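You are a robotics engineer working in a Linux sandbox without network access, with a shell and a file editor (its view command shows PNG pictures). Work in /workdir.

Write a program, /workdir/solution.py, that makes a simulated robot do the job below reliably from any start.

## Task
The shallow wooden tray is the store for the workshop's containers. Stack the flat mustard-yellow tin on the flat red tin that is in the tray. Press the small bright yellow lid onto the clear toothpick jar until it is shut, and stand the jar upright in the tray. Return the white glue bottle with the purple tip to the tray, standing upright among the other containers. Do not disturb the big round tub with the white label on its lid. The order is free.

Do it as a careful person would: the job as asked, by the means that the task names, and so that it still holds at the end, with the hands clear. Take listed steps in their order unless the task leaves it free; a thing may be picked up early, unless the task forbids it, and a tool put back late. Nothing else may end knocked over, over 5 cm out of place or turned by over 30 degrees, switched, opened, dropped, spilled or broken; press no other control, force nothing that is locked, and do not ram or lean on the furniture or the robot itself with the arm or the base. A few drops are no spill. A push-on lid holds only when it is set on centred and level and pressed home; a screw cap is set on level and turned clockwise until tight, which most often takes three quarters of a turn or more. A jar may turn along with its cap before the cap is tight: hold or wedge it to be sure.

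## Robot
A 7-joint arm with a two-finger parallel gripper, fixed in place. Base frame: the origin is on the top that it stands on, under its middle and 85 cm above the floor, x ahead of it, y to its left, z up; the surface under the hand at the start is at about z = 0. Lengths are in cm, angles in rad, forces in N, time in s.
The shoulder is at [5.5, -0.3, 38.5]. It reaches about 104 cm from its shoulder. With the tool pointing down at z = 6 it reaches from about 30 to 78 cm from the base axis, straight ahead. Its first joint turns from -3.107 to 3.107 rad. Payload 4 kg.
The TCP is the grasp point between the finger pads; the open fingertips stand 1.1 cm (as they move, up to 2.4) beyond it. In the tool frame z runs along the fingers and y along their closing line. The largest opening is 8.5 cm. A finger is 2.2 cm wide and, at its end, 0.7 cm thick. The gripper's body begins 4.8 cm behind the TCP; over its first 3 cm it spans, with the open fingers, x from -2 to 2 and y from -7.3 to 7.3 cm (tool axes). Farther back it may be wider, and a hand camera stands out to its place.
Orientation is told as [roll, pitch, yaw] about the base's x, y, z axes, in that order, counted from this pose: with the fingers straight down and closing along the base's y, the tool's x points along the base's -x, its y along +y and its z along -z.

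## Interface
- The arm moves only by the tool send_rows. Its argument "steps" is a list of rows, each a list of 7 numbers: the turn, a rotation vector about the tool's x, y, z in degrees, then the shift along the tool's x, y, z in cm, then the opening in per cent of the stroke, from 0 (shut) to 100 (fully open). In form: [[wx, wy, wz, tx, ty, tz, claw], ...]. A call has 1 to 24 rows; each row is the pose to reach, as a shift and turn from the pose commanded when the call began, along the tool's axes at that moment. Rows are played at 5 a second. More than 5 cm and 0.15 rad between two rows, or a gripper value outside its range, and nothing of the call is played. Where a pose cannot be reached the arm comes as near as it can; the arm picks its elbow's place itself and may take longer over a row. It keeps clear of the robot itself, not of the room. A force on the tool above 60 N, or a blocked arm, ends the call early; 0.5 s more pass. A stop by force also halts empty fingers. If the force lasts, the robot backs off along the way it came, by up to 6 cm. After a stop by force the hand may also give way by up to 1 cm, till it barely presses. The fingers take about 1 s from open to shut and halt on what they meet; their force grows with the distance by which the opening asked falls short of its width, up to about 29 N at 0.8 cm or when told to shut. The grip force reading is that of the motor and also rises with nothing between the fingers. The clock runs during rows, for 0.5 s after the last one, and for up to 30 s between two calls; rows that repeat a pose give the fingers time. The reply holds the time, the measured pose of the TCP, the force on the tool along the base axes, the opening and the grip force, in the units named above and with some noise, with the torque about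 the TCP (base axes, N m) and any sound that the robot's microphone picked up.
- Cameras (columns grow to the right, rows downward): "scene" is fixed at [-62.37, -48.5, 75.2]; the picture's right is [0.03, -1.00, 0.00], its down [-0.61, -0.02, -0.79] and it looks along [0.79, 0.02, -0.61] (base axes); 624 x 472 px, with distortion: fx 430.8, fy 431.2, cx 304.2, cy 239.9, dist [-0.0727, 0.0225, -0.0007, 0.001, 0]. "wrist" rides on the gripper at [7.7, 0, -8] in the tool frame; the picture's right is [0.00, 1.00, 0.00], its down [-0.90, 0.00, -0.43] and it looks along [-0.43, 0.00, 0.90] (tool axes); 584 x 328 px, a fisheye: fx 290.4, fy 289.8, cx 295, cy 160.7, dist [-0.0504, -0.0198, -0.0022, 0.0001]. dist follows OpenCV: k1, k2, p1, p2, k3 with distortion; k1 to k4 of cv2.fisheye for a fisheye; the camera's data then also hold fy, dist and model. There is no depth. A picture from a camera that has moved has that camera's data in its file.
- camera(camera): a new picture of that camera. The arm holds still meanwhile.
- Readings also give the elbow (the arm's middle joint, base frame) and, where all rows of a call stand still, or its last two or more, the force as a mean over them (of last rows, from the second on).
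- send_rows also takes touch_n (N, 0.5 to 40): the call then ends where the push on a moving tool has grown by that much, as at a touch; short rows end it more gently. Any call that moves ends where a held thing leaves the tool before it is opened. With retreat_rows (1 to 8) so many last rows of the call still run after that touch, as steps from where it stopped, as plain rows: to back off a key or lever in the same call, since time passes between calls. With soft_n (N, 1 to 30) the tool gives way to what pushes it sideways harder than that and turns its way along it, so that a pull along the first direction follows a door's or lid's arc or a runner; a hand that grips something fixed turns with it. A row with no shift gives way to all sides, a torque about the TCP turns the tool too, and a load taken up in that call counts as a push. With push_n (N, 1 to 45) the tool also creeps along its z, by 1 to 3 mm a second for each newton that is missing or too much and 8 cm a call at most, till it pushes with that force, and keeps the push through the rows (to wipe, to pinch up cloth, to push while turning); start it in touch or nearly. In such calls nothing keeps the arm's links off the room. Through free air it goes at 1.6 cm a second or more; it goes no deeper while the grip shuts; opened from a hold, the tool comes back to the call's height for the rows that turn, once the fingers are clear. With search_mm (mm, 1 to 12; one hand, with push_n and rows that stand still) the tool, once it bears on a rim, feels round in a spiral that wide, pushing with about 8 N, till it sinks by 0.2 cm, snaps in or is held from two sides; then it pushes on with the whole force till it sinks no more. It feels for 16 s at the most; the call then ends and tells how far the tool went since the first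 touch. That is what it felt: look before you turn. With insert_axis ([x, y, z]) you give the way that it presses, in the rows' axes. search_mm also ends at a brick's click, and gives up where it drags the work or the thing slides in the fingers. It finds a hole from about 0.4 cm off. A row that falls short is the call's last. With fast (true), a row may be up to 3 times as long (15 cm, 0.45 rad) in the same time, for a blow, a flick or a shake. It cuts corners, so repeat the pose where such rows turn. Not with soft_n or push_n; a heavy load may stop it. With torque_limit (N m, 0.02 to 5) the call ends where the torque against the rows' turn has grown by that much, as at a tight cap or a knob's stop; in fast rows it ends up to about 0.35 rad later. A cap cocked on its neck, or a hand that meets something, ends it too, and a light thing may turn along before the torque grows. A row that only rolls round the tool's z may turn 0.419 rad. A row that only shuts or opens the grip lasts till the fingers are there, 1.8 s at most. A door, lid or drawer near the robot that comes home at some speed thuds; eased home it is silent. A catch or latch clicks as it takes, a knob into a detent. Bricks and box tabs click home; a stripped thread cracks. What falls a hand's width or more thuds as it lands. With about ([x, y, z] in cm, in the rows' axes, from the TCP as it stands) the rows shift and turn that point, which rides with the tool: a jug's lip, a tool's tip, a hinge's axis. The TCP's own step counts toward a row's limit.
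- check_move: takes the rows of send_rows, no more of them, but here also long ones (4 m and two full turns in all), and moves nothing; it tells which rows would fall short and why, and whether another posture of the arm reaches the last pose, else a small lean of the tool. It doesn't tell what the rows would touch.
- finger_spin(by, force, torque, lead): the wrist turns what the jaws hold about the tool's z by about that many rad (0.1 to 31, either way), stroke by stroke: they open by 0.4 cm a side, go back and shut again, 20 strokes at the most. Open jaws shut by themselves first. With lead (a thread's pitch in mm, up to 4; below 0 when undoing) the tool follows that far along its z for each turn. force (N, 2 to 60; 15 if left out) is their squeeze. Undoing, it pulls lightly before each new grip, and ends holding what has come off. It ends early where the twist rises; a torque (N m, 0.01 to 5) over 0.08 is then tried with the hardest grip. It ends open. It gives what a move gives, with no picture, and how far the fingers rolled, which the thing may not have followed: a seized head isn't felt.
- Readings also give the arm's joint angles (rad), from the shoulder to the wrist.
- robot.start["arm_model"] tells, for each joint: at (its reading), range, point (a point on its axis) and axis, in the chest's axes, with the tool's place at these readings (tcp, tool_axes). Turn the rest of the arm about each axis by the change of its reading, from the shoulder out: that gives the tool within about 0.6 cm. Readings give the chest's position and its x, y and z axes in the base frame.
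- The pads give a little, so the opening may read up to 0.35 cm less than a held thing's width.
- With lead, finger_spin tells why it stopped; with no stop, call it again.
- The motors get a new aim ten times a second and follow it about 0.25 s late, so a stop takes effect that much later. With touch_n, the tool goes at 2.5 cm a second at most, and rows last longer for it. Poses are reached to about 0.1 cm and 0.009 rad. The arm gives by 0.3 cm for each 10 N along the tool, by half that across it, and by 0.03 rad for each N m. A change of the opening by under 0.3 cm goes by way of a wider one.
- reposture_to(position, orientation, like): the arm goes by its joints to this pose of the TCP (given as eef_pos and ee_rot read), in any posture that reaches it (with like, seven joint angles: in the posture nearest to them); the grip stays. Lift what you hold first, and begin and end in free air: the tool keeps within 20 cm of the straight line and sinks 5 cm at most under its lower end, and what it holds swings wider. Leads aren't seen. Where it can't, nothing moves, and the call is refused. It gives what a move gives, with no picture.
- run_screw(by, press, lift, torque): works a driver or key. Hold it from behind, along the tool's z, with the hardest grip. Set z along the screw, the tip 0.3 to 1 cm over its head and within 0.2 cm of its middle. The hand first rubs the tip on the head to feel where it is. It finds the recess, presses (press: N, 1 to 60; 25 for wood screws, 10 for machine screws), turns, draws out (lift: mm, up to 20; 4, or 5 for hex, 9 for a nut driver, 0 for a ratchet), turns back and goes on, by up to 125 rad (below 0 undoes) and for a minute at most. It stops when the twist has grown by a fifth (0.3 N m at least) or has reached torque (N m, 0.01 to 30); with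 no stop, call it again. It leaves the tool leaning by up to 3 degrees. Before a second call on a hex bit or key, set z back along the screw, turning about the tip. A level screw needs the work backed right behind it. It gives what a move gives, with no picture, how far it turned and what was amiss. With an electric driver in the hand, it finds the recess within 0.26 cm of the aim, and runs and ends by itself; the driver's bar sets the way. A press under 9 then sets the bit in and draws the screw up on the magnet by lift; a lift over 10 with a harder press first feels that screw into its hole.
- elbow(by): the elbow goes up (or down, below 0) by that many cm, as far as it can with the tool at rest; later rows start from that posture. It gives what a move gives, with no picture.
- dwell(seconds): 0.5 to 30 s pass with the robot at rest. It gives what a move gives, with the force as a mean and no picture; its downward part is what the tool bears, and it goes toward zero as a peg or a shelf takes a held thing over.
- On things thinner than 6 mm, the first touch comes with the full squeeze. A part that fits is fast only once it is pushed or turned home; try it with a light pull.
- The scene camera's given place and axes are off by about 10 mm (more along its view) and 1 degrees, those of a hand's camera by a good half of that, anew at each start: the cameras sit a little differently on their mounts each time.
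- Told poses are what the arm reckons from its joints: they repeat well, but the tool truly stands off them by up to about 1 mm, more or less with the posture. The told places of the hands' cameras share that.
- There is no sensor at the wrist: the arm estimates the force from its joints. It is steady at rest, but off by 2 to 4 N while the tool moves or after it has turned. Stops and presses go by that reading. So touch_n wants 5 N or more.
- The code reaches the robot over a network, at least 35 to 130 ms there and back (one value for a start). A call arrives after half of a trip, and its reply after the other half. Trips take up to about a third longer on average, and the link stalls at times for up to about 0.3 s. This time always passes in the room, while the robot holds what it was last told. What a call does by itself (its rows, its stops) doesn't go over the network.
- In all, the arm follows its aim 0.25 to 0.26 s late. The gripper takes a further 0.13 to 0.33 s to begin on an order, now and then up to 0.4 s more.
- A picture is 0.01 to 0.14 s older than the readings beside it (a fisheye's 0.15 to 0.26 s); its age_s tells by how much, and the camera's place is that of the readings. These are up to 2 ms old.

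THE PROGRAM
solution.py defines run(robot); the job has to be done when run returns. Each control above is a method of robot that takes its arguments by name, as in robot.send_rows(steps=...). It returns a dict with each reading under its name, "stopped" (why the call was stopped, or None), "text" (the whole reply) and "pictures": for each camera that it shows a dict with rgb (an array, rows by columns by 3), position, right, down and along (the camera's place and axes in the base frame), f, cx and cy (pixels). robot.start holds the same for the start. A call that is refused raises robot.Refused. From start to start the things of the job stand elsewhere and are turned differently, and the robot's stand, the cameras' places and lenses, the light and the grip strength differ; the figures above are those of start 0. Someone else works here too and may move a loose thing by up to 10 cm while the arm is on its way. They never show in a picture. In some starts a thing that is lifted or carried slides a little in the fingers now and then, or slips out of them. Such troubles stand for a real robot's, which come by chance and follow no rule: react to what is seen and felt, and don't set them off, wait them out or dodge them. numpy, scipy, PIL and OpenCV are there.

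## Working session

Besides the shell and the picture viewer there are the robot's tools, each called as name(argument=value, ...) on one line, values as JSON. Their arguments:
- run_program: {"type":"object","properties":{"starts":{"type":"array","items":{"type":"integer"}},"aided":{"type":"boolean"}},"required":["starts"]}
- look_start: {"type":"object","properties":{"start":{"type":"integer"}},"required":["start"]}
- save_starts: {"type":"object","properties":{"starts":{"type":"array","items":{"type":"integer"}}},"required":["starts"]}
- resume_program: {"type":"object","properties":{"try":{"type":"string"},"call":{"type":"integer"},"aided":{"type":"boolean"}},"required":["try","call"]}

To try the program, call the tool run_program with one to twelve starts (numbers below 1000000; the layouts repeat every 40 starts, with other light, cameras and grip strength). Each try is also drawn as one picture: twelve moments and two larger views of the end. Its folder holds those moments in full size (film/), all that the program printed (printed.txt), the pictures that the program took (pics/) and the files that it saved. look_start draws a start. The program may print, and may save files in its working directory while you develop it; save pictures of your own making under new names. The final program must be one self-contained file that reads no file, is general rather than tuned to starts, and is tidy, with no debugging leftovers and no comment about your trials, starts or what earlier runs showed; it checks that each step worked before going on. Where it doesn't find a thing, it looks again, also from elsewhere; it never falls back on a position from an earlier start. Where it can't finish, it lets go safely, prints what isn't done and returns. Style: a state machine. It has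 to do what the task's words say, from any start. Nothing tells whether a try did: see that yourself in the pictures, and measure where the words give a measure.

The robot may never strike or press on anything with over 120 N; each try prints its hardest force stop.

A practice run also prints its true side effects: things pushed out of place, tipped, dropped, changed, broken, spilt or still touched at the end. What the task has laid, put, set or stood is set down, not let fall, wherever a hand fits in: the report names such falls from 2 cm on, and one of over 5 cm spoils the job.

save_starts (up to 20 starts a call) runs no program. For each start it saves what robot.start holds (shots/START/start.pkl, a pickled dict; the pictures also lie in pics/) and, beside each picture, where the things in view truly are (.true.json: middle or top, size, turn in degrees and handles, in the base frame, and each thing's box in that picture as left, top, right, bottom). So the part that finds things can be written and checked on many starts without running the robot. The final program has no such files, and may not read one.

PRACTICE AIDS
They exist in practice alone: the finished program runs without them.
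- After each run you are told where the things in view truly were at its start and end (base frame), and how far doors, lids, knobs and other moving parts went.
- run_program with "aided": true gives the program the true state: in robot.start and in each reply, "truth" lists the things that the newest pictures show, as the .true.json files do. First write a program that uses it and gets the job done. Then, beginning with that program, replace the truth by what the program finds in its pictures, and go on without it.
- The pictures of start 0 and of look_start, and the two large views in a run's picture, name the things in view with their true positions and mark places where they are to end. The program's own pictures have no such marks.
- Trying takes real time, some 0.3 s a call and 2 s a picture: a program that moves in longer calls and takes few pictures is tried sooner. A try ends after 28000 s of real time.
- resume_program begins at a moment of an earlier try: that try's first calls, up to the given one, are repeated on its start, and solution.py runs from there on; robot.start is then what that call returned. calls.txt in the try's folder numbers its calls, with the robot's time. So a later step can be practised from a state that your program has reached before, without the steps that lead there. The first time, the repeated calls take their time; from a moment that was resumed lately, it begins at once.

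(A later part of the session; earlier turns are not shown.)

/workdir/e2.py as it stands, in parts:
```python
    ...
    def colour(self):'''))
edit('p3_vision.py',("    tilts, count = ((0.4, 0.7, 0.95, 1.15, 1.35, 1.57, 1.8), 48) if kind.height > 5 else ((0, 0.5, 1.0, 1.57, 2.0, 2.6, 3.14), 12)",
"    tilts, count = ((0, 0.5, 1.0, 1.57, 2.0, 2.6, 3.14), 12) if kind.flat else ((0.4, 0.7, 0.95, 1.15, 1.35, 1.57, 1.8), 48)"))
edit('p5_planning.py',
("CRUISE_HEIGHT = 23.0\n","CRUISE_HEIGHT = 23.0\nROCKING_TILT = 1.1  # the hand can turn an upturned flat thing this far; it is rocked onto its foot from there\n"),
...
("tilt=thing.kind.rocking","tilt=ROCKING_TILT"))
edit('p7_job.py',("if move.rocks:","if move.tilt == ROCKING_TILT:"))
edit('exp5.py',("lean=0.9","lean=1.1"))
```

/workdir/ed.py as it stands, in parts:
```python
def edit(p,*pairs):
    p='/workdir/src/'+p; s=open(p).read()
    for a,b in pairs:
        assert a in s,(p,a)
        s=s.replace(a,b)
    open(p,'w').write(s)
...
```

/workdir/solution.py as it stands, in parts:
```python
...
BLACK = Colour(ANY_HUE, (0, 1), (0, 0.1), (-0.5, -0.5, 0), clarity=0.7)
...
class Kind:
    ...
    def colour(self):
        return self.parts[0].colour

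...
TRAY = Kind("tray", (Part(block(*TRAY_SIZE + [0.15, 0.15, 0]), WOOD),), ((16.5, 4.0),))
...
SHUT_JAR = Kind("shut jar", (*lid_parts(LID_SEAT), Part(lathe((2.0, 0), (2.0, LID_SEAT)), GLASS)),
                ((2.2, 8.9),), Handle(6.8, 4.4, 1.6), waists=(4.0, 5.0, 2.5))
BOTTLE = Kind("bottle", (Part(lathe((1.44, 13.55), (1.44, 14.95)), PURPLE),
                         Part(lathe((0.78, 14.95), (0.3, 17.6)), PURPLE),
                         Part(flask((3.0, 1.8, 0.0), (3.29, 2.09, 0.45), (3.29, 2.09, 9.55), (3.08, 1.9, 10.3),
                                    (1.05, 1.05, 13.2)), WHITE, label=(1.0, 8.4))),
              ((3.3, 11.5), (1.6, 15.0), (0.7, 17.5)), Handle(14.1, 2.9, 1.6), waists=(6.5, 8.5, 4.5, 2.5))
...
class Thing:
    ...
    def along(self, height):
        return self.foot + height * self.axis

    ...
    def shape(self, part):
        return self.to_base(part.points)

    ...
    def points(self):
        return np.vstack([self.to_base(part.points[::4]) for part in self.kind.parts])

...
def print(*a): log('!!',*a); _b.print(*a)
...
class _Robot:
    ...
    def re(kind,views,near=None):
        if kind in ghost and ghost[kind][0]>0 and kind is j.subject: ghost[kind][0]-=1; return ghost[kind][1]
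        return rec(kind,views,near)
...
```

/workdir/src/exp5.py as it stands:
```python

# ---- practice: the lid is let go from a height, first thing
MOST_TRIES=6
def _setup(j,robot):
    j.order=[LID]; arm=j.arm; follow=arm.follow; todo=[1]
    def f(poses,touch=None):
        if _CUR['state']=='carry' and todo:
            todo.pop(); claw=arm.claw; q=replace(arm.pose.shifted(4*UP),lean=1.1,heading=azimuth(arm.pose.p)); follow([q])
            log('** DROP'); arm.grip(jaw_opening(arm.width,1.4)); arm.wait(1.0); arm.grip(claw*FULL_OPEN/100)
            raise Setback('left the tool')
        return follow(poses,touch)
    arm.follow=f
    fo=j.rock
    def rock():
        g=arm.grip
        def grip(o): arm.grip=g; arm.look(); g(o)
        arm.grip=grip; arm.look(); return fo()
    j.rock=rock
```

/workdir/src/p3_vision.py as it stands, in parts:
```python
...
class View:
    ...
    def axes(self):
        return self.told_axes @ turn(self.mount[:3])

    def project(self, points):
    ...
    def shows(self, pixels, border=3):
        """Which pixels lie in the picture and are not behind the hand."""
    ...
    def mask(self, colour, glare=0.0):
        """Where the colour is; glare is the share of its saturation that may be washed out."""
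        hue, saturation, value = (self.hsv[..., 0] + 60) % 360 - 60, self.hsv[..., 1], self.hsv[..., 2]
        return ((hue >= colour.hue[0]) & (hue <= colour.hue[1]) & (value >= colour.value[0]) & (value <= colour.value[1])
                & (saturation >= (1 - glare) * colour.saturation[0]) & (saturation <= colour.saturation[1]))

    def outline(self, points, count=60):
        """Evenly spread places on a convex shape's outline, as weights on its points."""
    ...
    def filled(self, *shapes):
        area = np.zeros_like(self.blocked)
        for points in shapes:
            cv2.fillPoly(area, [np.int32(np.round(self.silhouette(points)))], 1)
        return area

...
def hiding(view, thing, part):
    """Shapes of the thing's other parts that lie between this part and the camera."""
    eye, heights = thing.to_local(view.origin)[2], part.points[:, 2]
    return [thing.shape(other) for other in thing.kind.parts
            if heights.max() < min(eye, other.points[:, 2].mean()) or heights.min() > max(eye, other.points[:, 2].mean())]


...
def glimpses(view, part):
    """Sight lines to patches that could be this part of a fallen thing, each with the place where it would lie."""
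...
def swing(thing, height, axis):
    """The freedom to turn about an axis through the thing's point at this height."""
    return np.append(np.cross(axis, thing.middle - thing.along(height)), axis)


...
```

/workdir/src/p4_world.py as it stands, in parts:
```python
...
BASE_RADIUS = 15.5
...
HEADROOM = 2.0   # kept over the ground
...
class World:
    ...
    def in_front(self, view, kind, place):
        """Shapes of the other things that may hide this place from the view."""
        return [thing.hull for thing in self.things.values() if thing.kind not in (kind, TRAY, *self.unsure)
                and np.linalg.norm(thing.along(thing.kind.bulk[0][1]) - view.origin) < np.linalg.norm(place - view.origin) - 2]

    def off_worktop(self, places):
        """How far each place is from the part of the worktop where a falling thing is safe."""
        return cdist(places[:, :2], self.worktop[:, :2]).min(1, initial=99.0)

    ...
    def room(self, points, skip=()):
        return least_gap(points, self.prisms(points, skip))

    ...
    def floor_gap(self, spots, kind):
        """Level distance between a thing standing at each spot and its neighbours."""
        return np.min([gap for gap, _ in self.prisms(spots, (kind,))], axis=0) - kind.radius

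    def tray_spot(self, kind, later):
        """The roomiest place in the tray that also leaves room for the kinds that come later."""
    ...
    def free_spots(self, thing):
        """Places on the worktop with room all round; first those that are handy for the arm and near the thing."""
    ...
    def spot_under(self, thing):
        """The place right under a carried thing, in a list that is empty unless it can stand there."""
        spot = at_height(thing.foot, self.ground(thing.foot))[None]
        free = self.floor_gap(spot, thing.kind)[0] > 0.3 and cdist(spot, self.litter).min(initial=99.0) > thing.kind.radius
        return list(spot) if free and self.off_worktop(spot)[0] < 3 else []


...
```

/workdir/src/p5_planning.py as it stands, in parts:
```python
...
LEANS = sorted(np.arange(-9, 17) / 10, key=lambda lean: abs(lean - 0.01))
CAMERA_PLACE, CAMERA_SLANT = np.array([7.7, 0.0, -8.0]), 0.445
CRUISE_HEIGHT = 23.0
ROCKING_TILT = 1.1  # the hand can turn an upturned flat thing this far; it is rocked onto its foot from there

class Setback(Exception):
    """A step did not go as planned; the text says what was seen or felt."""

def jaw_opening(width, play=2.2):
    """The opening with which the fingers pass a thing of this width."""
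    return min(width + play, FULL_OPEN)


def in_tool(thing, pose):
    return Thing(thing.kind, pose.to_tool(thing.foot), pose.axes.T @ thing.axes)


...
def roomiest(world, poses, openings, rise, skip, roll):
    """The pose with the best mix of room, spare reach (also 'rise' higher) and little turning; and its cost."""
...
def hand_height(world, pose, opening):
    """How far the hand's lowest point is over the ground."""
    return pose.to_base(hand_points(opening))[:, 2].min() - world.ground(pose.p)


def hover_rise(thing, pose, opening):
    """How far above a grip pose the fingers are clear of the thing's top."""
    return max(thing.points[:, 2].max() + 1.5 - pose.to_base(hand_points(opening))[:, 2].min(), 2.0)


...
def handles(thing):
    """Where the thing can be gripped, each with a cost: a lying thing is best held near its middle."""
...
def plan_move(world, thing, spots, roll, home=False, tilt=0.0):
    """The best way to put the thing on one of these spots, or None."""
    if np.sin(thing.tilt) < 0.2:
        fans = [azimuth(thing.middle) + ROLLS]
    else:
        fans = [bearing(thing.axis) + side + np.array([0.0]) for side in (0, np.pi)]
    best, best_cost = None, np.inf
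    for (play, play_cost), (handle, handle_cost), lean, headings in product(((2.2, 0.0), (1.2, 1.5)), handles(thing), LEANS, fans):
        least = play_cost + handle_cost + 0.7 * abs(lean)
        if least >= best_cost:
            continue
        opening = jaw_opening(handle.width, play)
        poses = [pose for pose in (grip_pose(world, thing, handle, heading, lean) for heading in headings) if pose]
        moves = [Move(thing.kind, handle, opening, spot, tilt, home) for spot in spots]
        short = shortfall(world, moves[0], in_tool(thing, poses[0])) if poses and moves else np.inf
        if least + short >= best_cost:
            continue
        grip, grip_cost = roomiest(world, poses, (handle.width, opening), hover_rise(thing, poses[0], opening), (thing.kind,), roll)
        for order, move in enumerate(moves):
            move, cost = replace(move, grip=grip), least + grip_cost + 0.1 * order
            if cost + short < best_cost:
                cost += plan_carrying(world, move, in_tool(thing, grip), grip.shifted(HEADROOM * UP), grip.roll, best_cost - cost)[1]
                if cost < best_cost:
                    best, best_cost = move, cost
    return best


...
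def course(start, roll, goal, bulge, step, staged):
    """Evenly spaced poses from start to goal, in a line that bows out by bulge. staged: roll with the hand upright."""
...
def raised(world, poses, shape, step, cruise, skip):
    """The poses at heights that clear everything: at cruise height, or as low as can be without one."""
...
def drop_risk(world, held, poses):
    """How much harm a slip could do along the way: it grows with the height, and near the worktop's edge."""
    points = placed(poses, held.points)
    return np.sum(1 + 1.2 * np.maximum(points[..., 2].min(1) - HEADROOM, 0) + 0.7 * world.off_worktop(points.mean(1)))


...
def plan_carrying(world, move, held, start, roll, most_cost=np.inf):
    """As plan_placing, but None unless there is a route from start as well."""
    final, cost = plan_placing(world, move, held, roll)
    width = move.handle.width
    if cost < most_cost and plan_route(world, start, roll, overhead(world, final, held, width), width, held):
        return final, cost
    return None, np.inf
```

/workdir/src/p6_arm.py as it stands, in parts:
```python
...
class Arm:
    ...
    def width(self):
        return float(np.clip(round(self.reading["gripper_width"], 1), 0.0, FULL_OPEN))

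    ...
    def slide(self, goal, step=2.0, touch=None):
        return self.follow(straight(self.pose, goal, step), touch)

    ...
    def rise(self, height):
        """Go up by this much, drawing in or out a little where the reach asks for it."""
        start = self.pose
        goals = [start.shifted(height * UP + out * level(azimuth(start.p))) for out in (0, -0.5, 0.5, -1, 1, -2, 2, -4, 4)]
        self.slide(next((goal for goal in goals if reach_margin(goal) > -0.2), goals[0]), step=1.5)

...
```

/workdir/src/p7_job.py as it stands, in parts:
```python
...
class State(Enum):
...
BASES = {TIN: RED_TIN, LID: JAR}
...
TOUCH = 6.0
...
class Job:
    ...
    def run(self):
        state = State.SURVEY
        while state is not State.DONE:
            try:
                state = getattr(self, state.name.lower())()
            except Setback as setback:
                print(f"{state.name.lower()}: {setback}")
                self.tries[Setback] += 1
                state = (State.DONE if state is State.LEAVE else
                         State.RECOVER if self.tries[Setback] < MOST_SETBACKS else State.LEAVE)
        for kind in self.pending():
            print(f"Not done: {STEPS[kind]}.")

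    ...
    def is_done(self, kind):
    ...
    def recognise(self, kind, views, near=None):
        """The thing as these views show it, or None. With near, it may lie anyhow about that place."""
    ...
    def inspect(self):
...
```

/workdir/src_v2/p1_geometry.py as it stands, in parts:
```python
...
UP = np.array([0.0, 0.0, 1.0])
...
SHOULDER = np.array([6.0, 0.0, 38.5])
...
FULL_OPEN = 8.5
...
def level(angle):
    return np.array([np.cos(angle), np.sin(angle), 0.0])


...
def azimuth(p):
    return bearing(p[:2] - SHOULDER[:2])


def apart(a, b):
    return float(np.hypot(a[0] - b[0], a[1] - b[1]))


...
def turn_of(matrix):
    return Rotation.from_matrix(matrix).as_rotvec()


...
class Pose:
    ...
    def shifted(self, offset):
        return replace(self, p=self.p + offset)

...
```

run_program(starts=[134,136,138,139], aided=true)

```text
start 134: the program ran to its end; ended at 372 s after 225 calls; force stops 0; side effects: none; picture: runs/027_start134/film.png
truly, at the start (base frame, cm): wax tin middle [19.8, -19.8, 1.2], turned -45.0 degrees; stain tin middle [42.1, -22.3, 1.6], turned -45.0 degrees; toothpick jar middle [31.1, -8.5, 3.5], turned -45.0 degrees; parts tray top [40.3, -30.4, 0.4], turned -45.0 degrees; glue bottle middle [51.5, -61.7, 8.8], turned 5.0 degrees; wood filler tub middle [33.9, -33.2, 4.8], turned -45.0 degrees; stain tin lid middle [42.1, -22.3, 2.5], turned -45.0 degrees; toothpick middle [30.7, -7.4, 3.5], turned 18.0 degrees; toothpick middle [30.4, -9.6, 3.5], turned -168.0 degrees; toothpick middle [30.4, -7.7, 3.6], turned 34.0 degrees; toothpick middle [30.2, -8.2, 3.6], turned 159.0 degrees; toothpick middle [30.3, -7.9, 3.5], turned 143.0 degrees; lid middle [33.9, -33.2, 9.2], turned -45.0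 degrees; parts tray middle [40.3, -30.4, 2.0], turned -45.0 degrees; toothpick jar lid middle [63.6, -39.6, 1.4], turned -45.0 degrees
truly, at the end (base frame, cm): wax tin middle [42.1, -22.4, 4.2], turned 18.0 degrees; stain tin middle [42.1, -22.3, 1.6], turned -45.0 degrees; toothpick jar middle [43.8, -34.3, 3.9], turned -37.0 degrees; glue bottle middle [47.8, -28.6, 9.1], turned 24.0 degrees; wood filler tub middle [33.9, -33.2, 4.8], turned -45.0 degrees; lid middle [33.9, -33.2, 9.2], turned -45.0 degrees; toothpick jar lid middle [43.8, -34.3, 7.9], turned -22.0 degrees; wax tin lid middle [42.1, -22.4, 5.1], turned 18.0 degrees; parts tray middle [40.3, -30.4, 2.0], turned -45.0 degrees; stain tin lid middle [42.1, -22.3, 2.5], turned -45.0 degrees
truly, parts that move: left low cupboard door turns from 0 (shut) to 108 (open) degrees: 0 at the start, 0 to 0 on the way, 0 at the end
approach: the mustard tin is 6.6 cm from where it was
grasp: the lid is not between the fingers
carry: the jar is not seen where it was
grasp: the shut jar is not between the fingers
approach: the bottle is 8.1 cm from where it was

start 136: the program ran to its end; ended at 379 s after 232 calls; force stops 0; side effects: none; picture: runs/027_start136/film.png
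truly, at the start (base frame, cm): wax tin middle [0.0, -23.0, 1.2], turned -90.0 degrees; stain tin middle [14.0, -40.5, 1.6], turned -90.0 degrees; toothpick jar middle [16.0, -23.0, 3.5], turned -90.0 degrees; glue bottle middle [14.8, -82.1, 8.8], turned 2.0 degrees; wood filler tub middle [0.5, -42.5, 4.8], turned -90.0 degrees; lid middle [0.5, -42.5, 9.2], turned -90.0 degrees; parts tray middle [7.0, -45.0, 2.0], turned -90.0 degrees; stain tin lid middle [14.0, -40.5, 2.5], turned -90.0 degrees; wax tin lid middle [0.0, -23.0, 2.2], turned -90.0 degrees; toothpick middle [15.7, -24.4, 3.5], turned 52.0 degrees; toothpick middle [15.1, -23.9, 3.5], turned -90.0 degrees; toothpick middle [14.7, -23.3, 3.5], turned 147.0 degrees; toothpick middle [15.2, -22.9, 3.6], turned -105.0 degrees; toothpick middle [15.7, -23.0, 3.4], turned 130.0 degrees; toothpick middle [15.5, -22.2, 3.6], turned 114.0 degrees; toothpick middle [15.6, -21.7, 3.6], turned 5.0 degrees
truly, at the end (base frame, cm): wax tin middle [14.0, -40.6, 4.2], turned -114.0 degrees; stain tin middle [14.0, -40.5, 1.6], turned -90.0 degrees; toothpick jar middle [6.3, -50.2, 3.9], turned -74.0 degrees; parts tray top [7.0, -45.0, 0.4], turned -90.0 degrees; glue bottle middle [13.0, -49.1, 9.1], turned 4.0 degrees; wood filler tub middle [0.5, -42.5, 4.8], turned -90.0 degrees; lid middle [0.5, -42.5, 9.2], turned -90.0 degrees; toothpick jar lid middle [6.3, -50.2, 7.9], turned 0.0 degrees; wax tin lid middle [14.0, -40.6, 5.1], turned -114.0 degrees; stain tin lid middle [14.0, -40.5, 2.5], turned -90.0 degrees; parts tray middle [7.0, -45.0, 2.0], turned -90.0 degrees
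grasp: the mustard tin is not between the fingers
grasp: the lid is not between the fingers
carry: the jar is not seen where it was
The lid has slid by 0.2 cm in the fingers.
grasp: the shut jar is not between the fingers
approach: the bottle is 9.5 cm from where it was

start 138: the program ran to its end; ended at 292 s after 167 calls; force stops 0; side effects: none; picture: runs/027_start138/film.png
truly, at the start (base frame, cm): wax tin middle [5.0, -28.0, 1.2], turned -90.0 degrees; stain tin middle [19.0, -45.5, 1.6], turned -90.0 degrees; toothpick jar middle [21.0, -28.0, 3.5], turned -90.0 degrees; parts tray top [12.0, -50.0, 0.4], turned -90.0 degrees; glue bottle middle [0.1, -85.6, 8.8], turned 139.0 degrees; wood filler tub middle [5.5, -47.5, 4.8], turned -90.0 degrees; lid middle [5.5, -47.5, 9.2], turned -90.0 degrees; wax tin lid middle [5.0, -28.0, 2.2], turned -90.0 degrees; parts tray middle [12.0, -50.0, 2.0], turned -90.0 degrees; stain tin lid middle [19.0, -45.5, 2.5], turned -90.0 degrees
truly, at the end (base frame, cm): wax tin middle [18.9, -45.6, 4.2], turned -112.0 degrees; stain tin middle [19.0, -45.5, 1.6], turned -90.0 degrees; toothpick jar middle [11.4, -55.2, 3.9], turned -9.0 degrees; parts tray top [12.0, -50.0, 0.4], turned -90.0 degrees; glue bottle middle [18.6, -53.9, 9.1], turned 157.0 degrees; wood filler tub middle [5.5, -47.5, 4.8], turned -90.0 degrees; toothpick jar lid middle [11.4, -55.2, 7.9], turned -7.0 degrees; lid middle [5.5, -47.5, 9.2], turned -90.0 degrees; wax tin lid middle [18.9, -45.6, 5.1], turned -112.0 degrees; stain tin lid middle [19.0, -45.5, 2.5], turned -90.0 degrees; parts tray middle [12.0, -50.0, 2.0], turned -90.0 degrees
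truly, parts that move: left low cupboard door turns from 0 (shut) to 108 (open) degrees: 0 at the start, 0 to 0 on the way, 0 at the end
grasp: the mustard tin is not between the fingers
approach: the lid is 8.4 cm from where it was
approach: the shut jar is 6.2 cm from where it was

start 139: the program ran to its end; ended at 414 s after 246 calls; force stops 0; side effects: none; picture: runs/027_start139/film.png
truly, at the start (base frame, cm): wax tin middle [5.0, -28.0, 1.2], turned -90.0 degrees; stain tin middle [19.0, -45.5, 1.6], turned -90.0 degrees; toothpick jar middle [21.0, -28.0, 3.5], turned -90.0 degrees; parts tray top [12.0, -50.0, 0.4], turned -90.0 degrees; glue bottle middle [30.3, -77.3, 8.8], turned 115.0 degrees; wood filler tub middle [5.5, -47.5, 4.8], turned -90.0 degrees; lid middle [5.5, -47.5, 9.2], turned -90.0 degrees; stain tin lid middle [19.0, -45.5, 2.5], turned -90.0 degrees; parts tray middle [12.0, -50.0, 2.0], turned -90.0 degrees; toothpick jar lid middle [22.0, -73.0, 1.4], turned -90.0 degrees; wax tin lid middle [5.0, -28.0, 2.2], turned -90.0 degrees
truly, at the end (base frame, cm): wax tin middle [19.0, -45.6, 4.2], turned -142.0 degrees; stain tin middle [19.0, -45.5, 1.6], turned -90.0 degrees; toothpick jar middle [11.2, -55.0, 3.9], turned -22.0 degrees; glue bottle middle [18.3, -54.0, 9.1], turned 110.0 degrees; wood filler tub middle [5.5, -47.5, 4.8], turned -90.0 degrees; lid middle [5.5, -47.5, 9.2], turned -90.0 degrees; toothpick jar lid middle [11.2, -55.0, 7.9], turned 58.0 degrees; wax tin lid middle [19.0, -45.6, 5.1], turned -142.0 degrees; parts tray middle [12.0, -50.0, 2.0], turned -90.0 degrees; stain tin lid middle [19.0, -45.5, 2.5], turned -90.0 degrees
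approach: the fingers met something on the way down to the mustard tin
approach: the lid is 2.8 cm from where it was
carry: stopped in row 15: the held thing left the tool; the commanded pose is now the measured one
carry: stopped in row 12: the held thing left the tool; the commanded pose is now the measured one
approach: the shut jar is 5.4 cm from where it was
approach: the bottle is 8.7 cm from where it was
```

```bash
cd /workdir && cat build.py && python build.py && python - <<'E'
import ast,re,collections
s=open('solution.py').read(); t=ast.parse(s)
names=collections.Counter(re.findall(r'[A-Za-z_][A-Za-z_0-9]*',s))
defs=set()
for n in ast.walk(t):
    if isinstance(n,(ast.FunctionDef,ast.ClassDef)): defs.add(n.name)
    if isinstance(n,ast.Name) and isinstance(n.ctx,ast.Store): defs.add(n.id)
    if isinstance(n,ast.Attribute) and isinstance(n.ctx,ast.Store): defs.add(n.attr)
    if isinstance(n,ast.alias): defs.add(n.asname or n.name)
print('once:',[d for d in defs if names[d]<2])
# unused args / locals
for f in ast.walk(t):
    if isinstance(f,ast.FunctionDef):
        loads={n.id for n in ast.walk(f) if isinstance(n,ast.Name) and isinstance(n.ctx,ast.Load)}
        st={n.id for n in ast.walk(f) if isinstance(n,ast.Name) and isinstance(n.ctx,ast.Store)}|{a.arg for a in f.args.args}
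        u=st-loads-{'_','self'}
        if u: print(f.name,u)
L=s.splitlines(); print(len(L),'lines; >120:',sum(len(l)>120 for l in L),'max',max(map(len,L)))
E
head -20 solution.py; python -m pyflakes solution.py 2>&1 | head; python -m pycodestyle --version 2>&1 | head -1
```

```text
import glob,sys
def build(out,extra=(),upto=99):
    parts=[f for f in sorted(glob.glob('/workdir/src/p[0-9]_*.py')) if int(f.split('/p')[-1][0])<=upto]
    open(out,'w').write(''.join(open(f).read() for f in parts+list(extra)))
if __name__=='__main__':
    build('/workdir/lib.py'); build('/workdir/solution.py',sys.argv[1:])
once: ['rock', 'recover', 'leave', 'survey', 'set_down', 'carry', 'approach', 'grasp']
1826 lines; >120: 31 max 133
from collections import Counter
from copy import copy
from dataclasses import dataclass, field, replace
from enum import Enum, auto
from functools import lru_cache
from itertools import combinations, product

import cv2
import numpy as np
from scipy import ndimage
from scipy.optimize import least_squares
from scipy.spatial.distance import cdist
from scipy.spatial.transform import Rotation

# ---------------------------------------------------------------------------
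# Geometry (cm, rad, N; base frame unless said otherwise)
# ---------------------------------------------------------------------------

UP = np.array([0.0, 0.0, 1.0])
FINGERS_DOWN = np.diag([-1.0, 1.0, -1.0])
python3.13: No module named pyflakes
python3.13: No module named pycodestyle
```

```bash
cd /workdir && awk 'length>120{print FILENAME":"FNR": "$0}' src/p[1-7]*.py | sed 's/src\/\(p[0-9]\)_[a-z]*.py/\1/'
```

```text
p3:77:         return ((hue >= colour.hue[0]) & (hue <= colour.hue[1]) & (value >= colour.value[0]) & (value <= colour.value[1])
p3:139:             if heights.max() < min(eye, other.points[:, 2].mean()) or heights.min() > max(eye, other.points[:, 2].mean())]
p3:210:     _, _, stats, centres = cv2.connectedComponentsWithStats(mask if colour is BLACK else np.uint8(ndimage.binary_fill_holes(mask)))
p3:219:         share = area / np.pi / (np.abs(part.points[:, 0]).max() * view.focal[0] / np.linalg.norm(place - view.origin)) ** 2
p3:245:         if apart(thing.foot, SHOULDER) < 115 and 0.2 < area / max(view.filled(thing.shape(kind.parts[0])).sum(), 1) < 2.2:
p3:280:     lines = [[(view.origin, ray, place) for ray, place in glimpses(view, part) if apart(place, near) < 22][:3] for view in views]
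p3:292:     tilts, count = ((0, 0.5, 1.0, 1.57, 2.0, 2.6, 3.14), 12) if kind.flat else ((0.4, 0.7, 0.95, 1.15, 1.35, 1.57, 1.8), 48)
p3:320:         distinct = len(chosen) < 5 and all(guess.axis @ other.axis < 0.96 or apart(guess.mark, other.mark) > 2 for other in chosen)
p3:337:                         0.1 * swing(thing, handle.height, y), 0.02 * swing(thing, handle.height, np.cross(y, thing.axis))])
p4:66:                 and np.linalg.norm(thing.along(thing.kind.bulk[0][1]) - view.origin) < np.linalg.norm(place - view.origin) - 2]
p4:154:         free = self.floor_gap(spot, thing.kind)[0] > 0.3 and cdist(spot, self.litter).min(initial=99.0) > thing.kind.radius
p4:205:     inland = ndimage.distance_transform_edt(np.pad(ndimage.binary_fill_holes(regions == regions[60, 60]), 1))[1:-1, 1:-1]
p5:118:     for (play, play_cost), (handle, handle_cost), lean, headings in product(((2.2, 0.0), (1.2, 1.5)), handles(thing), LEANS, fans):
p5:128:         grip, grip_cost = roomiest(world, poses, (handle.width, opening), hover_rise(thing, poses[0], opening), (thing.kind,), roll)
p5:132:                 cost += plan_carrying(world, move, in_tool(thing, grip), grip.shifted(HEADROOM * UP), grip.roll, best_cost - cost)[1]
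p5:169:     choices = sorted(((abs(spin) + 1.5 * abs(lean) + 8 * max(slant - abs(lean - 0.3), 0) + 0.1 * extra, spin, lean, extra)
p5:176:             if points[:, 2].min() > lowest and world.room(points) > 2.0 and world.room(sight, (subject,)) > sight_needed:
p5:204:     places = start.p + np.outer(share, shift) + np.outer(np.sin(np.pi / 2 * np.minimum(1, 3 * np.minimum(share, 1 - share))), bulge)
p5:239:         routes = (raised(world, course(start, roll, goal, bulge, step, staged), shape, step, cruise, skip) for bulge in bulges)
p5:241:         best = min(routes, key=lambda poses: drop_risk(world, held, poses), default=None) if held else next(routes, None)
p6:108:         return [[*np.degrees(turn_of(self.aim_axes.T @ pose.axes)), *(pose.p - self.aim) @ self.aim_axes] for pose in poses]
p6:121:         goals = [start.shifted(height * UP + out * level(azimuth(start.p))) for out in (0, -0.5, 0.5, -1, 1, -2, 2, -4, 4)]
p7:85:         return any(base is kind and top in self.things and apart(self.things[top].middle, self.things[kind].foot) < 1.8 * kind.radius
p7:93:         return world.tray_spot(kind, [other for other in (SHUT_JAR, BOTTLE) if other is not kind and not self.is_done(other)])
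p7:174:             if kind.handle and kind is not self.subject and thing.upright and view.shows(view.project(thing.mark), 15)[0]:
p7:216:         return [spot for spot in spots if self.world.off_worktop(spot[None])[0] < 18 and apart(spot, UP) > BASE_RADIUS + 3]
p7:235:         self.held = Thing(held.kind, held.foot + seen.foot - self.held_seen.foot, seen.axes @ self.held_seen.axes.T @ held.axes)
p7:266:             thing = self.recognise(kind, views) or next(filter(None, (self.recognise(kind, [view]) for view in views)), None)
p7:421:         """Bear on the tilted thing's low edge and draw the fingers round it, so that it turns upright between the pads."""
p7:475:             for tilt, spot in product((0.0, np.pi / 2, np.pi), world.spot_under(carried) + world.free_spots(carried)[:8]):
p7:508:             arm.slide(arm.pose.shifted(-max(hand_height(self.world, arm.pose, arm.width) - 0.3, 0) * UP), step=0.3, touch=TOUCH)
```

```bash
cd /workdir && rm -rf src_v3 && cp -r src src_v3 && python - <<'E'
from ed import *
s=open('src/p1_geometry.py').read()
open('src/p1_geometry.py','w').write('''"""Tidy a workshop's containers into their tray.

The mustard tin is stacked on the red tin, the yellow lid is pressed onto the
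toothpick jar, and the jar and the glue bottle are stood in the tray.

Things are found by fitting their shapes to the wrist camera's pictures. Job,
at the end of the file, is the state machine: it surveys the worktop, then takes
one thing at a time through approach, grasp, carry, set down or press, and
inspect. A step that goes wrong raises Setback, after which the hand is freed,
the thing is looked for, and a new move is planned from what is seen.
"""
'''+s.rstrip('\n')+'\n')
edit('p3_vision.py',
("""        hue, saturation, value = (self.hsv[..., 0] + 60) % 360 - 60, self.hsv[..., 1], self.hsv[..., 2]
        return ((hue >= colour.hue[0]) & (hue <= colour.hue[1]) & (value >= colour.value[0]) & (value <= colour.value[1])
                & (saturation >= (1 - glare) * colour.saturation[0]) & (saturation <= colour.saturation[1]))
""","""        hue, saturation, value = (self.hsv[..., 0] + 60) % 360 - 60, self.hsv[..., 1], self.hsv[..., 2]
        return ((hue >= colour.hue[0]) & (hue <= colour.hue[1])
                & (saturation >= (1 - glare) * colour.saturation[0]) & (saturation <= colour.saturation[1])
                & (value >= colour.value[0]) & (value <= colour.value[1]))
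"""),
("""    return [thing.shape(other) for other in thing.kind.parts
            if heights.max() < min(eye, other.points[:, 2].mean()) or heights.min() > max(eye, other.points[:, 2].mean())]
""","""    middles = [other.points[:, 2].mean() for other in thing.kind.parts]
    return [thing.shape(other) for other, middle in zip(thing.kind.parts, middles)
            if heights.max() < min(eye, middle) or heights.min() > max(eye, middle)]
"""),
("""    _, _, stats, centres = cv2.connectedComponentsWithStats(mask if colour is BLACK else np.uint8(ndimage.binary_fill_holes(mask)))
""","""    if colour is not BLACK:
        mask = np.uint8(ndimage.binary_fill_holes(mask))
    _, _, stats, centres = cv2.connectedComponentsWithStats(mask)
"""),
("""        share = area / np.pi / (np.abs(part.points[:, 0]).max() * view.focal[0] / np.linalg.norm(place - view.origin)) ** 2
""","""        radius = np.abs(part.points[:, 0]).max() * view.focal[0] / np.linalg.norm(place - view.origin)
        share = area / (np.pi * radius ** 2)
"""),
("""        if apart(thing.foot, SHOULDER) < 115 and 0.2 < area / max(view.filled(thing.shape(kind.parts[0])).sum(), 1) < 2.2:
            yield thing
""","""        if apart(thing.foot, SHOULDER) < 115:
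            if 0.2 < area / max(view.filled(thing.shape(kind.parts[0])).sum(), 1) < 2.2:
                yield thing
"""),
("""    lines = [[(view.origin, ray, place) for ray, place in glimpses(view, part) if apart(place, near) < 22][:3] for view in views]
""","""    lines = [[(view.origin, ray, place) for ray, place in glimpses(view, part) if apart(place, near) < 22][:3]
             for view in views]
"""),
("""    tilts, count = ((0, 0.5, 1.0, 1.57, 2.0, 2.6, 3.14), 12) if kind.flat else ((0.4, 0.7, 0.95, 1.15, 1.35, 1.57, 1.8), 48)
""","""    \"\"\"Turns that span the ways in which a fallen thing can lie or lean.\"\"\"
    tilts = (0, 0.5, 1.0, 1.57, 2.0, 2.6, 3.14) if kind.flat else (0.4, 0.7, 0.95, 1.15, 1.35, 1.57, 1.8)
    count = 12 if kind.flat else 48
"""),
("""        distinct = len(chosen) < 5 and all(guess.axis @ other.axis < 0.96 or apart(guess.mark, other.mark) > 2 for other in chosen)
        if (new_tilt or distinct) and guess""","""        distinct = all(guess.axis @ other.axis < 0.96 or apart(guess.mark, other.mark) > 2 for other in chosen)
        if (new_tilt or (distinct and len(chosen) < 5)) and guess"""),
("""                        0.1 * swing(thing, handle.height, y), 0.02 * swing(thing, handle.height, np.cross(y, thing.axis))])
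""","""                        0.1 * swing(thing, handle.height, y),
                        0.02 * swing(thing, handle.height, np.cross(y, thing.axis))])
"""))
edit('p4_world.py',
("""        return [thing.hull for thing in self.things.values() if thing.kind not in (kind, TRAY, *self.unsure)
                and np.linalg.norm(thing.along(thing.kind.bulk[0][1]) - view.origin) < np.linalg.norm(place - view.origin) - 2]
""","""        depth = np.linalg.norm(place - view.origin)
        return [thing.hull for thing in self.things.values() if thing.kind not in (kind, TRAY, *self.unsure)
                and np.linalg.norm(thing.along(thing.kind.bulk[0][1]) - view.origin) < depth - 2]
"""),
("""        free = self.floor_gap(spot, thing.kind)[0] > 0.3 and cdist(spot, self.litter).min(initial=99.0) > thing.kind.radius
        return list(spot) if free and self.off_worktop(spot)[0] < 3 else []
""","""        clean = cdist(spot, self.litter).min(initial=99.0) > thing.kind.radius
        free = self.floor_gap(spot, thing.kind)[0] > 0.3
        return list(spot) if clean and free and self.off_worktop(spot)[0] < 3 else []
"""),
("""    inland = ndimage.distance_transform_edt(np.pad(ndimage.binary_fill_holes(regions == regions[60, 60]), 1))[1:-1, 1:-1]
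""","""    surface = ndimage.binary_fill_holes(regions == regions[60, 60])
    inland = ndimage.distance_transform_edt(np.pad(surface, 1))[1:-1, 1:-1]
"""))
edit('p5_planning.py',
("""    for (play, play_cost), (handle, handle_cost), lean, headings in product(((2.2, 0.0), (1.2, 1.5)), handles(thing), LEANS, fans):
""","""    for (play, play_cost), (handle, handle_cost), lean, headings in product(PLAYS, handles(thing), LEANS, fans):
"""),
("""CRUISE_HEIGHT = 23.0
""","""PLAYS = ((2.2, 0.0), (1.2, 1.5))  # how much wider than a thing the fingers open, each with a cost
CRUISE_HEIGHT = 23.0
"""),
('''def jaw_opening(width, play=2.2):
    """The opening with which the fingers pass a thing of this width."""
    return min(width + play, FULL_OPEN)


''',''),
("opening = jaw_opening(handle.width, play)","opening = min(handle.width + play, FULL_OPEN)"),
("""        grip, grip_cost = roomiest(world, poses, (handle.width, opening), hover_rise(thing, poses[0], opening), (thing.kind,), roll)
""","""        rise = hover_rise(thing, poses[0], opening)
        grip, grip_cost = roomiest(world, poses, (handle.width, opening), rise, (thing.kind,), roll)
"""),
("""                cost += plan_carrying(world, move, in_tool(thing, grip), grip.shifted(HEADROOM * UP), grip.roll, best_cost - cost)[1]
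""","""                lifted = grip.shifted(HEADROOM * UP)
                cost += plan_carrying(world, move, in_tool(thing, grip), lifted, grip.roll, best_cost - cost)[1]
"""),
("""    choices = sorted(((abs(spin) + 1.5 * abs(lean) + 8 * max(slant - abs(lean - 0.3), 0) + 0.1 * extra, spin, lean, extra)
                      for spin in np.radians(np.arange(-180, 180, 20)) for lean in LEANS[:20] for extra in (0, 5, 11)))
""","""    choices = sorted(
        (abs(spin) + 1.5 * abs(lean) + 8 * max(slant - abs(lean - 0.3), 0) + 0.1 * extra, spin, lean, extra)
        for spin in np.radians(np.arange(-180, 180, 20)) for lean in LEANS[:20] for extra in (0, 5, 11))
"""),
("""            if points[:, 2].min() > lowest and world.room(points) > 2.0 and world.room(sight, (subject,)) > sight_needed:
""","""            free = points[:, 2].min() > lowest and world.room(points) > 2.0
            if free and world.room(sight, (subject,)) > sight_needed:
"""),
("""    places = start.p + np.outer(share, shift) + np.outer(np.sin(np.pi / 2 * np.minimum(1, 3 * np.minimum(share, 1 - share))), bulge)
""","""    bow = np.sin(np.pi / 2 * np.minimum(1, 3 * np.minimum(share, 1 - share)))
    places = start.p + np.outer(share, shift) + np.outer(bow, bulge)
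"""),
("""        routes = (raised(world, course(start, roll, goal, bulge, step, staged), shape, step, cruise, skip) for bulge in bulges)
""","""        courses = (course(start, roll, goal, bulge, step, staged) for bulge in bulges)
        routes = (raised(world, poses, shape, step, cruise, skip) for poses in courses)
"""),
("""        best = min(routes, key=lambda poses: drop_risk(world, held, poses), default=None) if held else next(routes, None)
""","""        if held:
            best = min(routes, key=lambda poses: drop_risk(world, held, poses), default=None)
        else:
            best = next(routes, None)
"""))
edit('p6_arm.py',
("""        return [[*np.degrees(turn_of(self.aim_axes.T @ pose.axes)), *(pose.p - self.aim) @ self.aim_axes] for pose in poses]
""","""        return [[*np.degrees(turn_of(self.aim_axes.T @ pose.axes)), *(pose.p - self.aim) @ self.aim_axes]
                for pose in poses]
"""),
("""        start = self.pose
        goals = [start.shifted(height * UP + out * level(azimuth(start.p))) for out in (0, -0.5, 0.5, -1, 1, -2, 2, -4, 4)]
""","""        top = self.pose.shifted(height * UP)
        goals = [top.shifted(out * level(azimuth(top.p))) for out in (0, -0.5, 0.5, -1, 1, -2, 2, -4, 4)]
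"""),("goals[0]), step=1.5)","top), step=1.5)"))
edit('p7_job.py',
("""        return any(base is kind and top in self.things and apart(self.things[top].middle, self.things[kind].foot) < 1.8 * kind.radius
                   for top, base in BASES.items())
""","""        tops = [self.things[top] for top, base in BASES.items() if base is kind and top in self.things]
        return any(apart(top.middle, self.things[kind].foot) < 1.8 * kind.radius for top in tops)
"""),
("""        return world.tray_spot(kind, [other for other in (SHUT_JAR, BOTTLE) if other is not kind and not self.is_done(other)])
""","""        later = [other for other in (SHUT_JAR, BOTTLE) if other is not kind and not self.is_done(other)]
        return world.tray_spot(kind, later)
"""),
("""            if kind.handle and kind is not self.subject and thing.upright and view.shows(view.project(thing.mark), 15)[0]:
""","""            loose = kind.handle and kind is not self.subject and thing.upright
            if loose and view.shows(view.project(thing.mark), 15)[0]:
"""),
("""        return [spot for spot in spots if self.world.off_worktop(spot[None])[0] < 18 and apart(spot, UP) > BASE_RADIUS + 3]
""","""        return [spot for spot in spots
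                if self.world.off_worktop(spot[None])[0] < 18 and apart(spot, UP) > BASE_RADIUS + 3]
"""),
("""        self.held = Thing(held.kind, held.foot + seen.foot - self.held_seen.foot, seen.axes @ self.held_seen.axes.T @ held.axes)
""","""        turned = seen.axes @ self.held_seen.axes.T
        self.held = Thing(held.kind, held.foot + seen.foot - self.held_seen.foot, turned @ held.axes)
"""),
("""            thing = self.recognise(kind, views) or next(filter(None, (self.recognise(kind, [view]) for view in views)), None)
""","""            singly = (self.recognise(kind, [view]) for view in views)
            thing = self.recognise(kind, views) or next(filter(None, singly), None)
"""),
('''        """Bear on the tilted thing's low edge and draw the fingers round it, so that it turns upright between the pads."""
''','''        """Bear on the tilted thing's low edge and draw the fingers round it, so that it turns upright in the pads."""
'''),
("""            for tilt, spot in product((0.0, np.pi / 2, np.pi), world.spot_under(carried) + world.free_spots(carried)[:8]):
""","""            spots = world.spot_under(carried) + world.free_spots(carried)[:8]
            for tilt, spot in product((0.0, np.pi / 2, np.pi), spots):
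"""),
("""            arm.slide(arm.pose.shifted(-max(hand_height(self.world, arm.pose, arm.width) - 0.3, 0) * UP), step=0.3, touch=TOUCH)
""","""            depth = max(hand_height(self.world, arm.pose, arm.width) - 0.3, 0)
            arm.slide(arm.pose.shifted(-depth * UP), step=0.3, touch=TOUCH)
"""),
("""        state = State.SURVEY
        while state is not State.DONE:
            try:
                state = getattr(self, state.name.lower())()
""","""        \"\"\"Run the states; each returns the next one, or raises Setback.\"\"\"
        handlers = {State.SURVEY: self.survey, State.CHOOSE: self.choose, State.APPROACH: self.approach,
                    State.GRASP: self.grasp, State.CARRY: self.carry, State.SET_DOWN: self.set_down,
                    State.ROCK: self.rock, State.PRESS: self.press, State.INSPECT: self.inspect,
                    State.RECOVER: self.recover, State.REVIEW: self.review, State.LEAVE: self.leave}
        state = State.SURVEY
        while state is not State.DONE:
            try:
                state = handlers[state]()
"""))
edit('p1_geometry.py',("""    \"\"\"Where the elbow goes if it follows the hand's lean out of the arm's upright plane, as it tends to.\"\"\"""","""    \"\"\"Where the elbow goes if it follows the hand's lean out of the arm's upright plane.\"\"\""""))
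E
sed -i 's/jaw_opening(arm.width,1.4)/min(arm.width+1.4,FULL_OPEN)/' src/exp4.py; grep -n jaw_opening src/exp5.py sim.py; python build.py; awk 'length>120' solution.py | wc -l; python -c "import solution"; grep -n -B3 -A1 "^# The things and" solution.py; grep -c "truth\|open(" solution.py
```

```text
src/exp5.py:9:            log('** DROP'); arm.grip(jaw_opening(arm.width,1.4)); arm.wait(1.0); arm.grip(claw*FULL_OPEN/100)
0
165-
166-
167-# ---------------------------------------------------------------------------
168:# The things and their shapes
169-# ---------------------------------------------------------------------------
0
```

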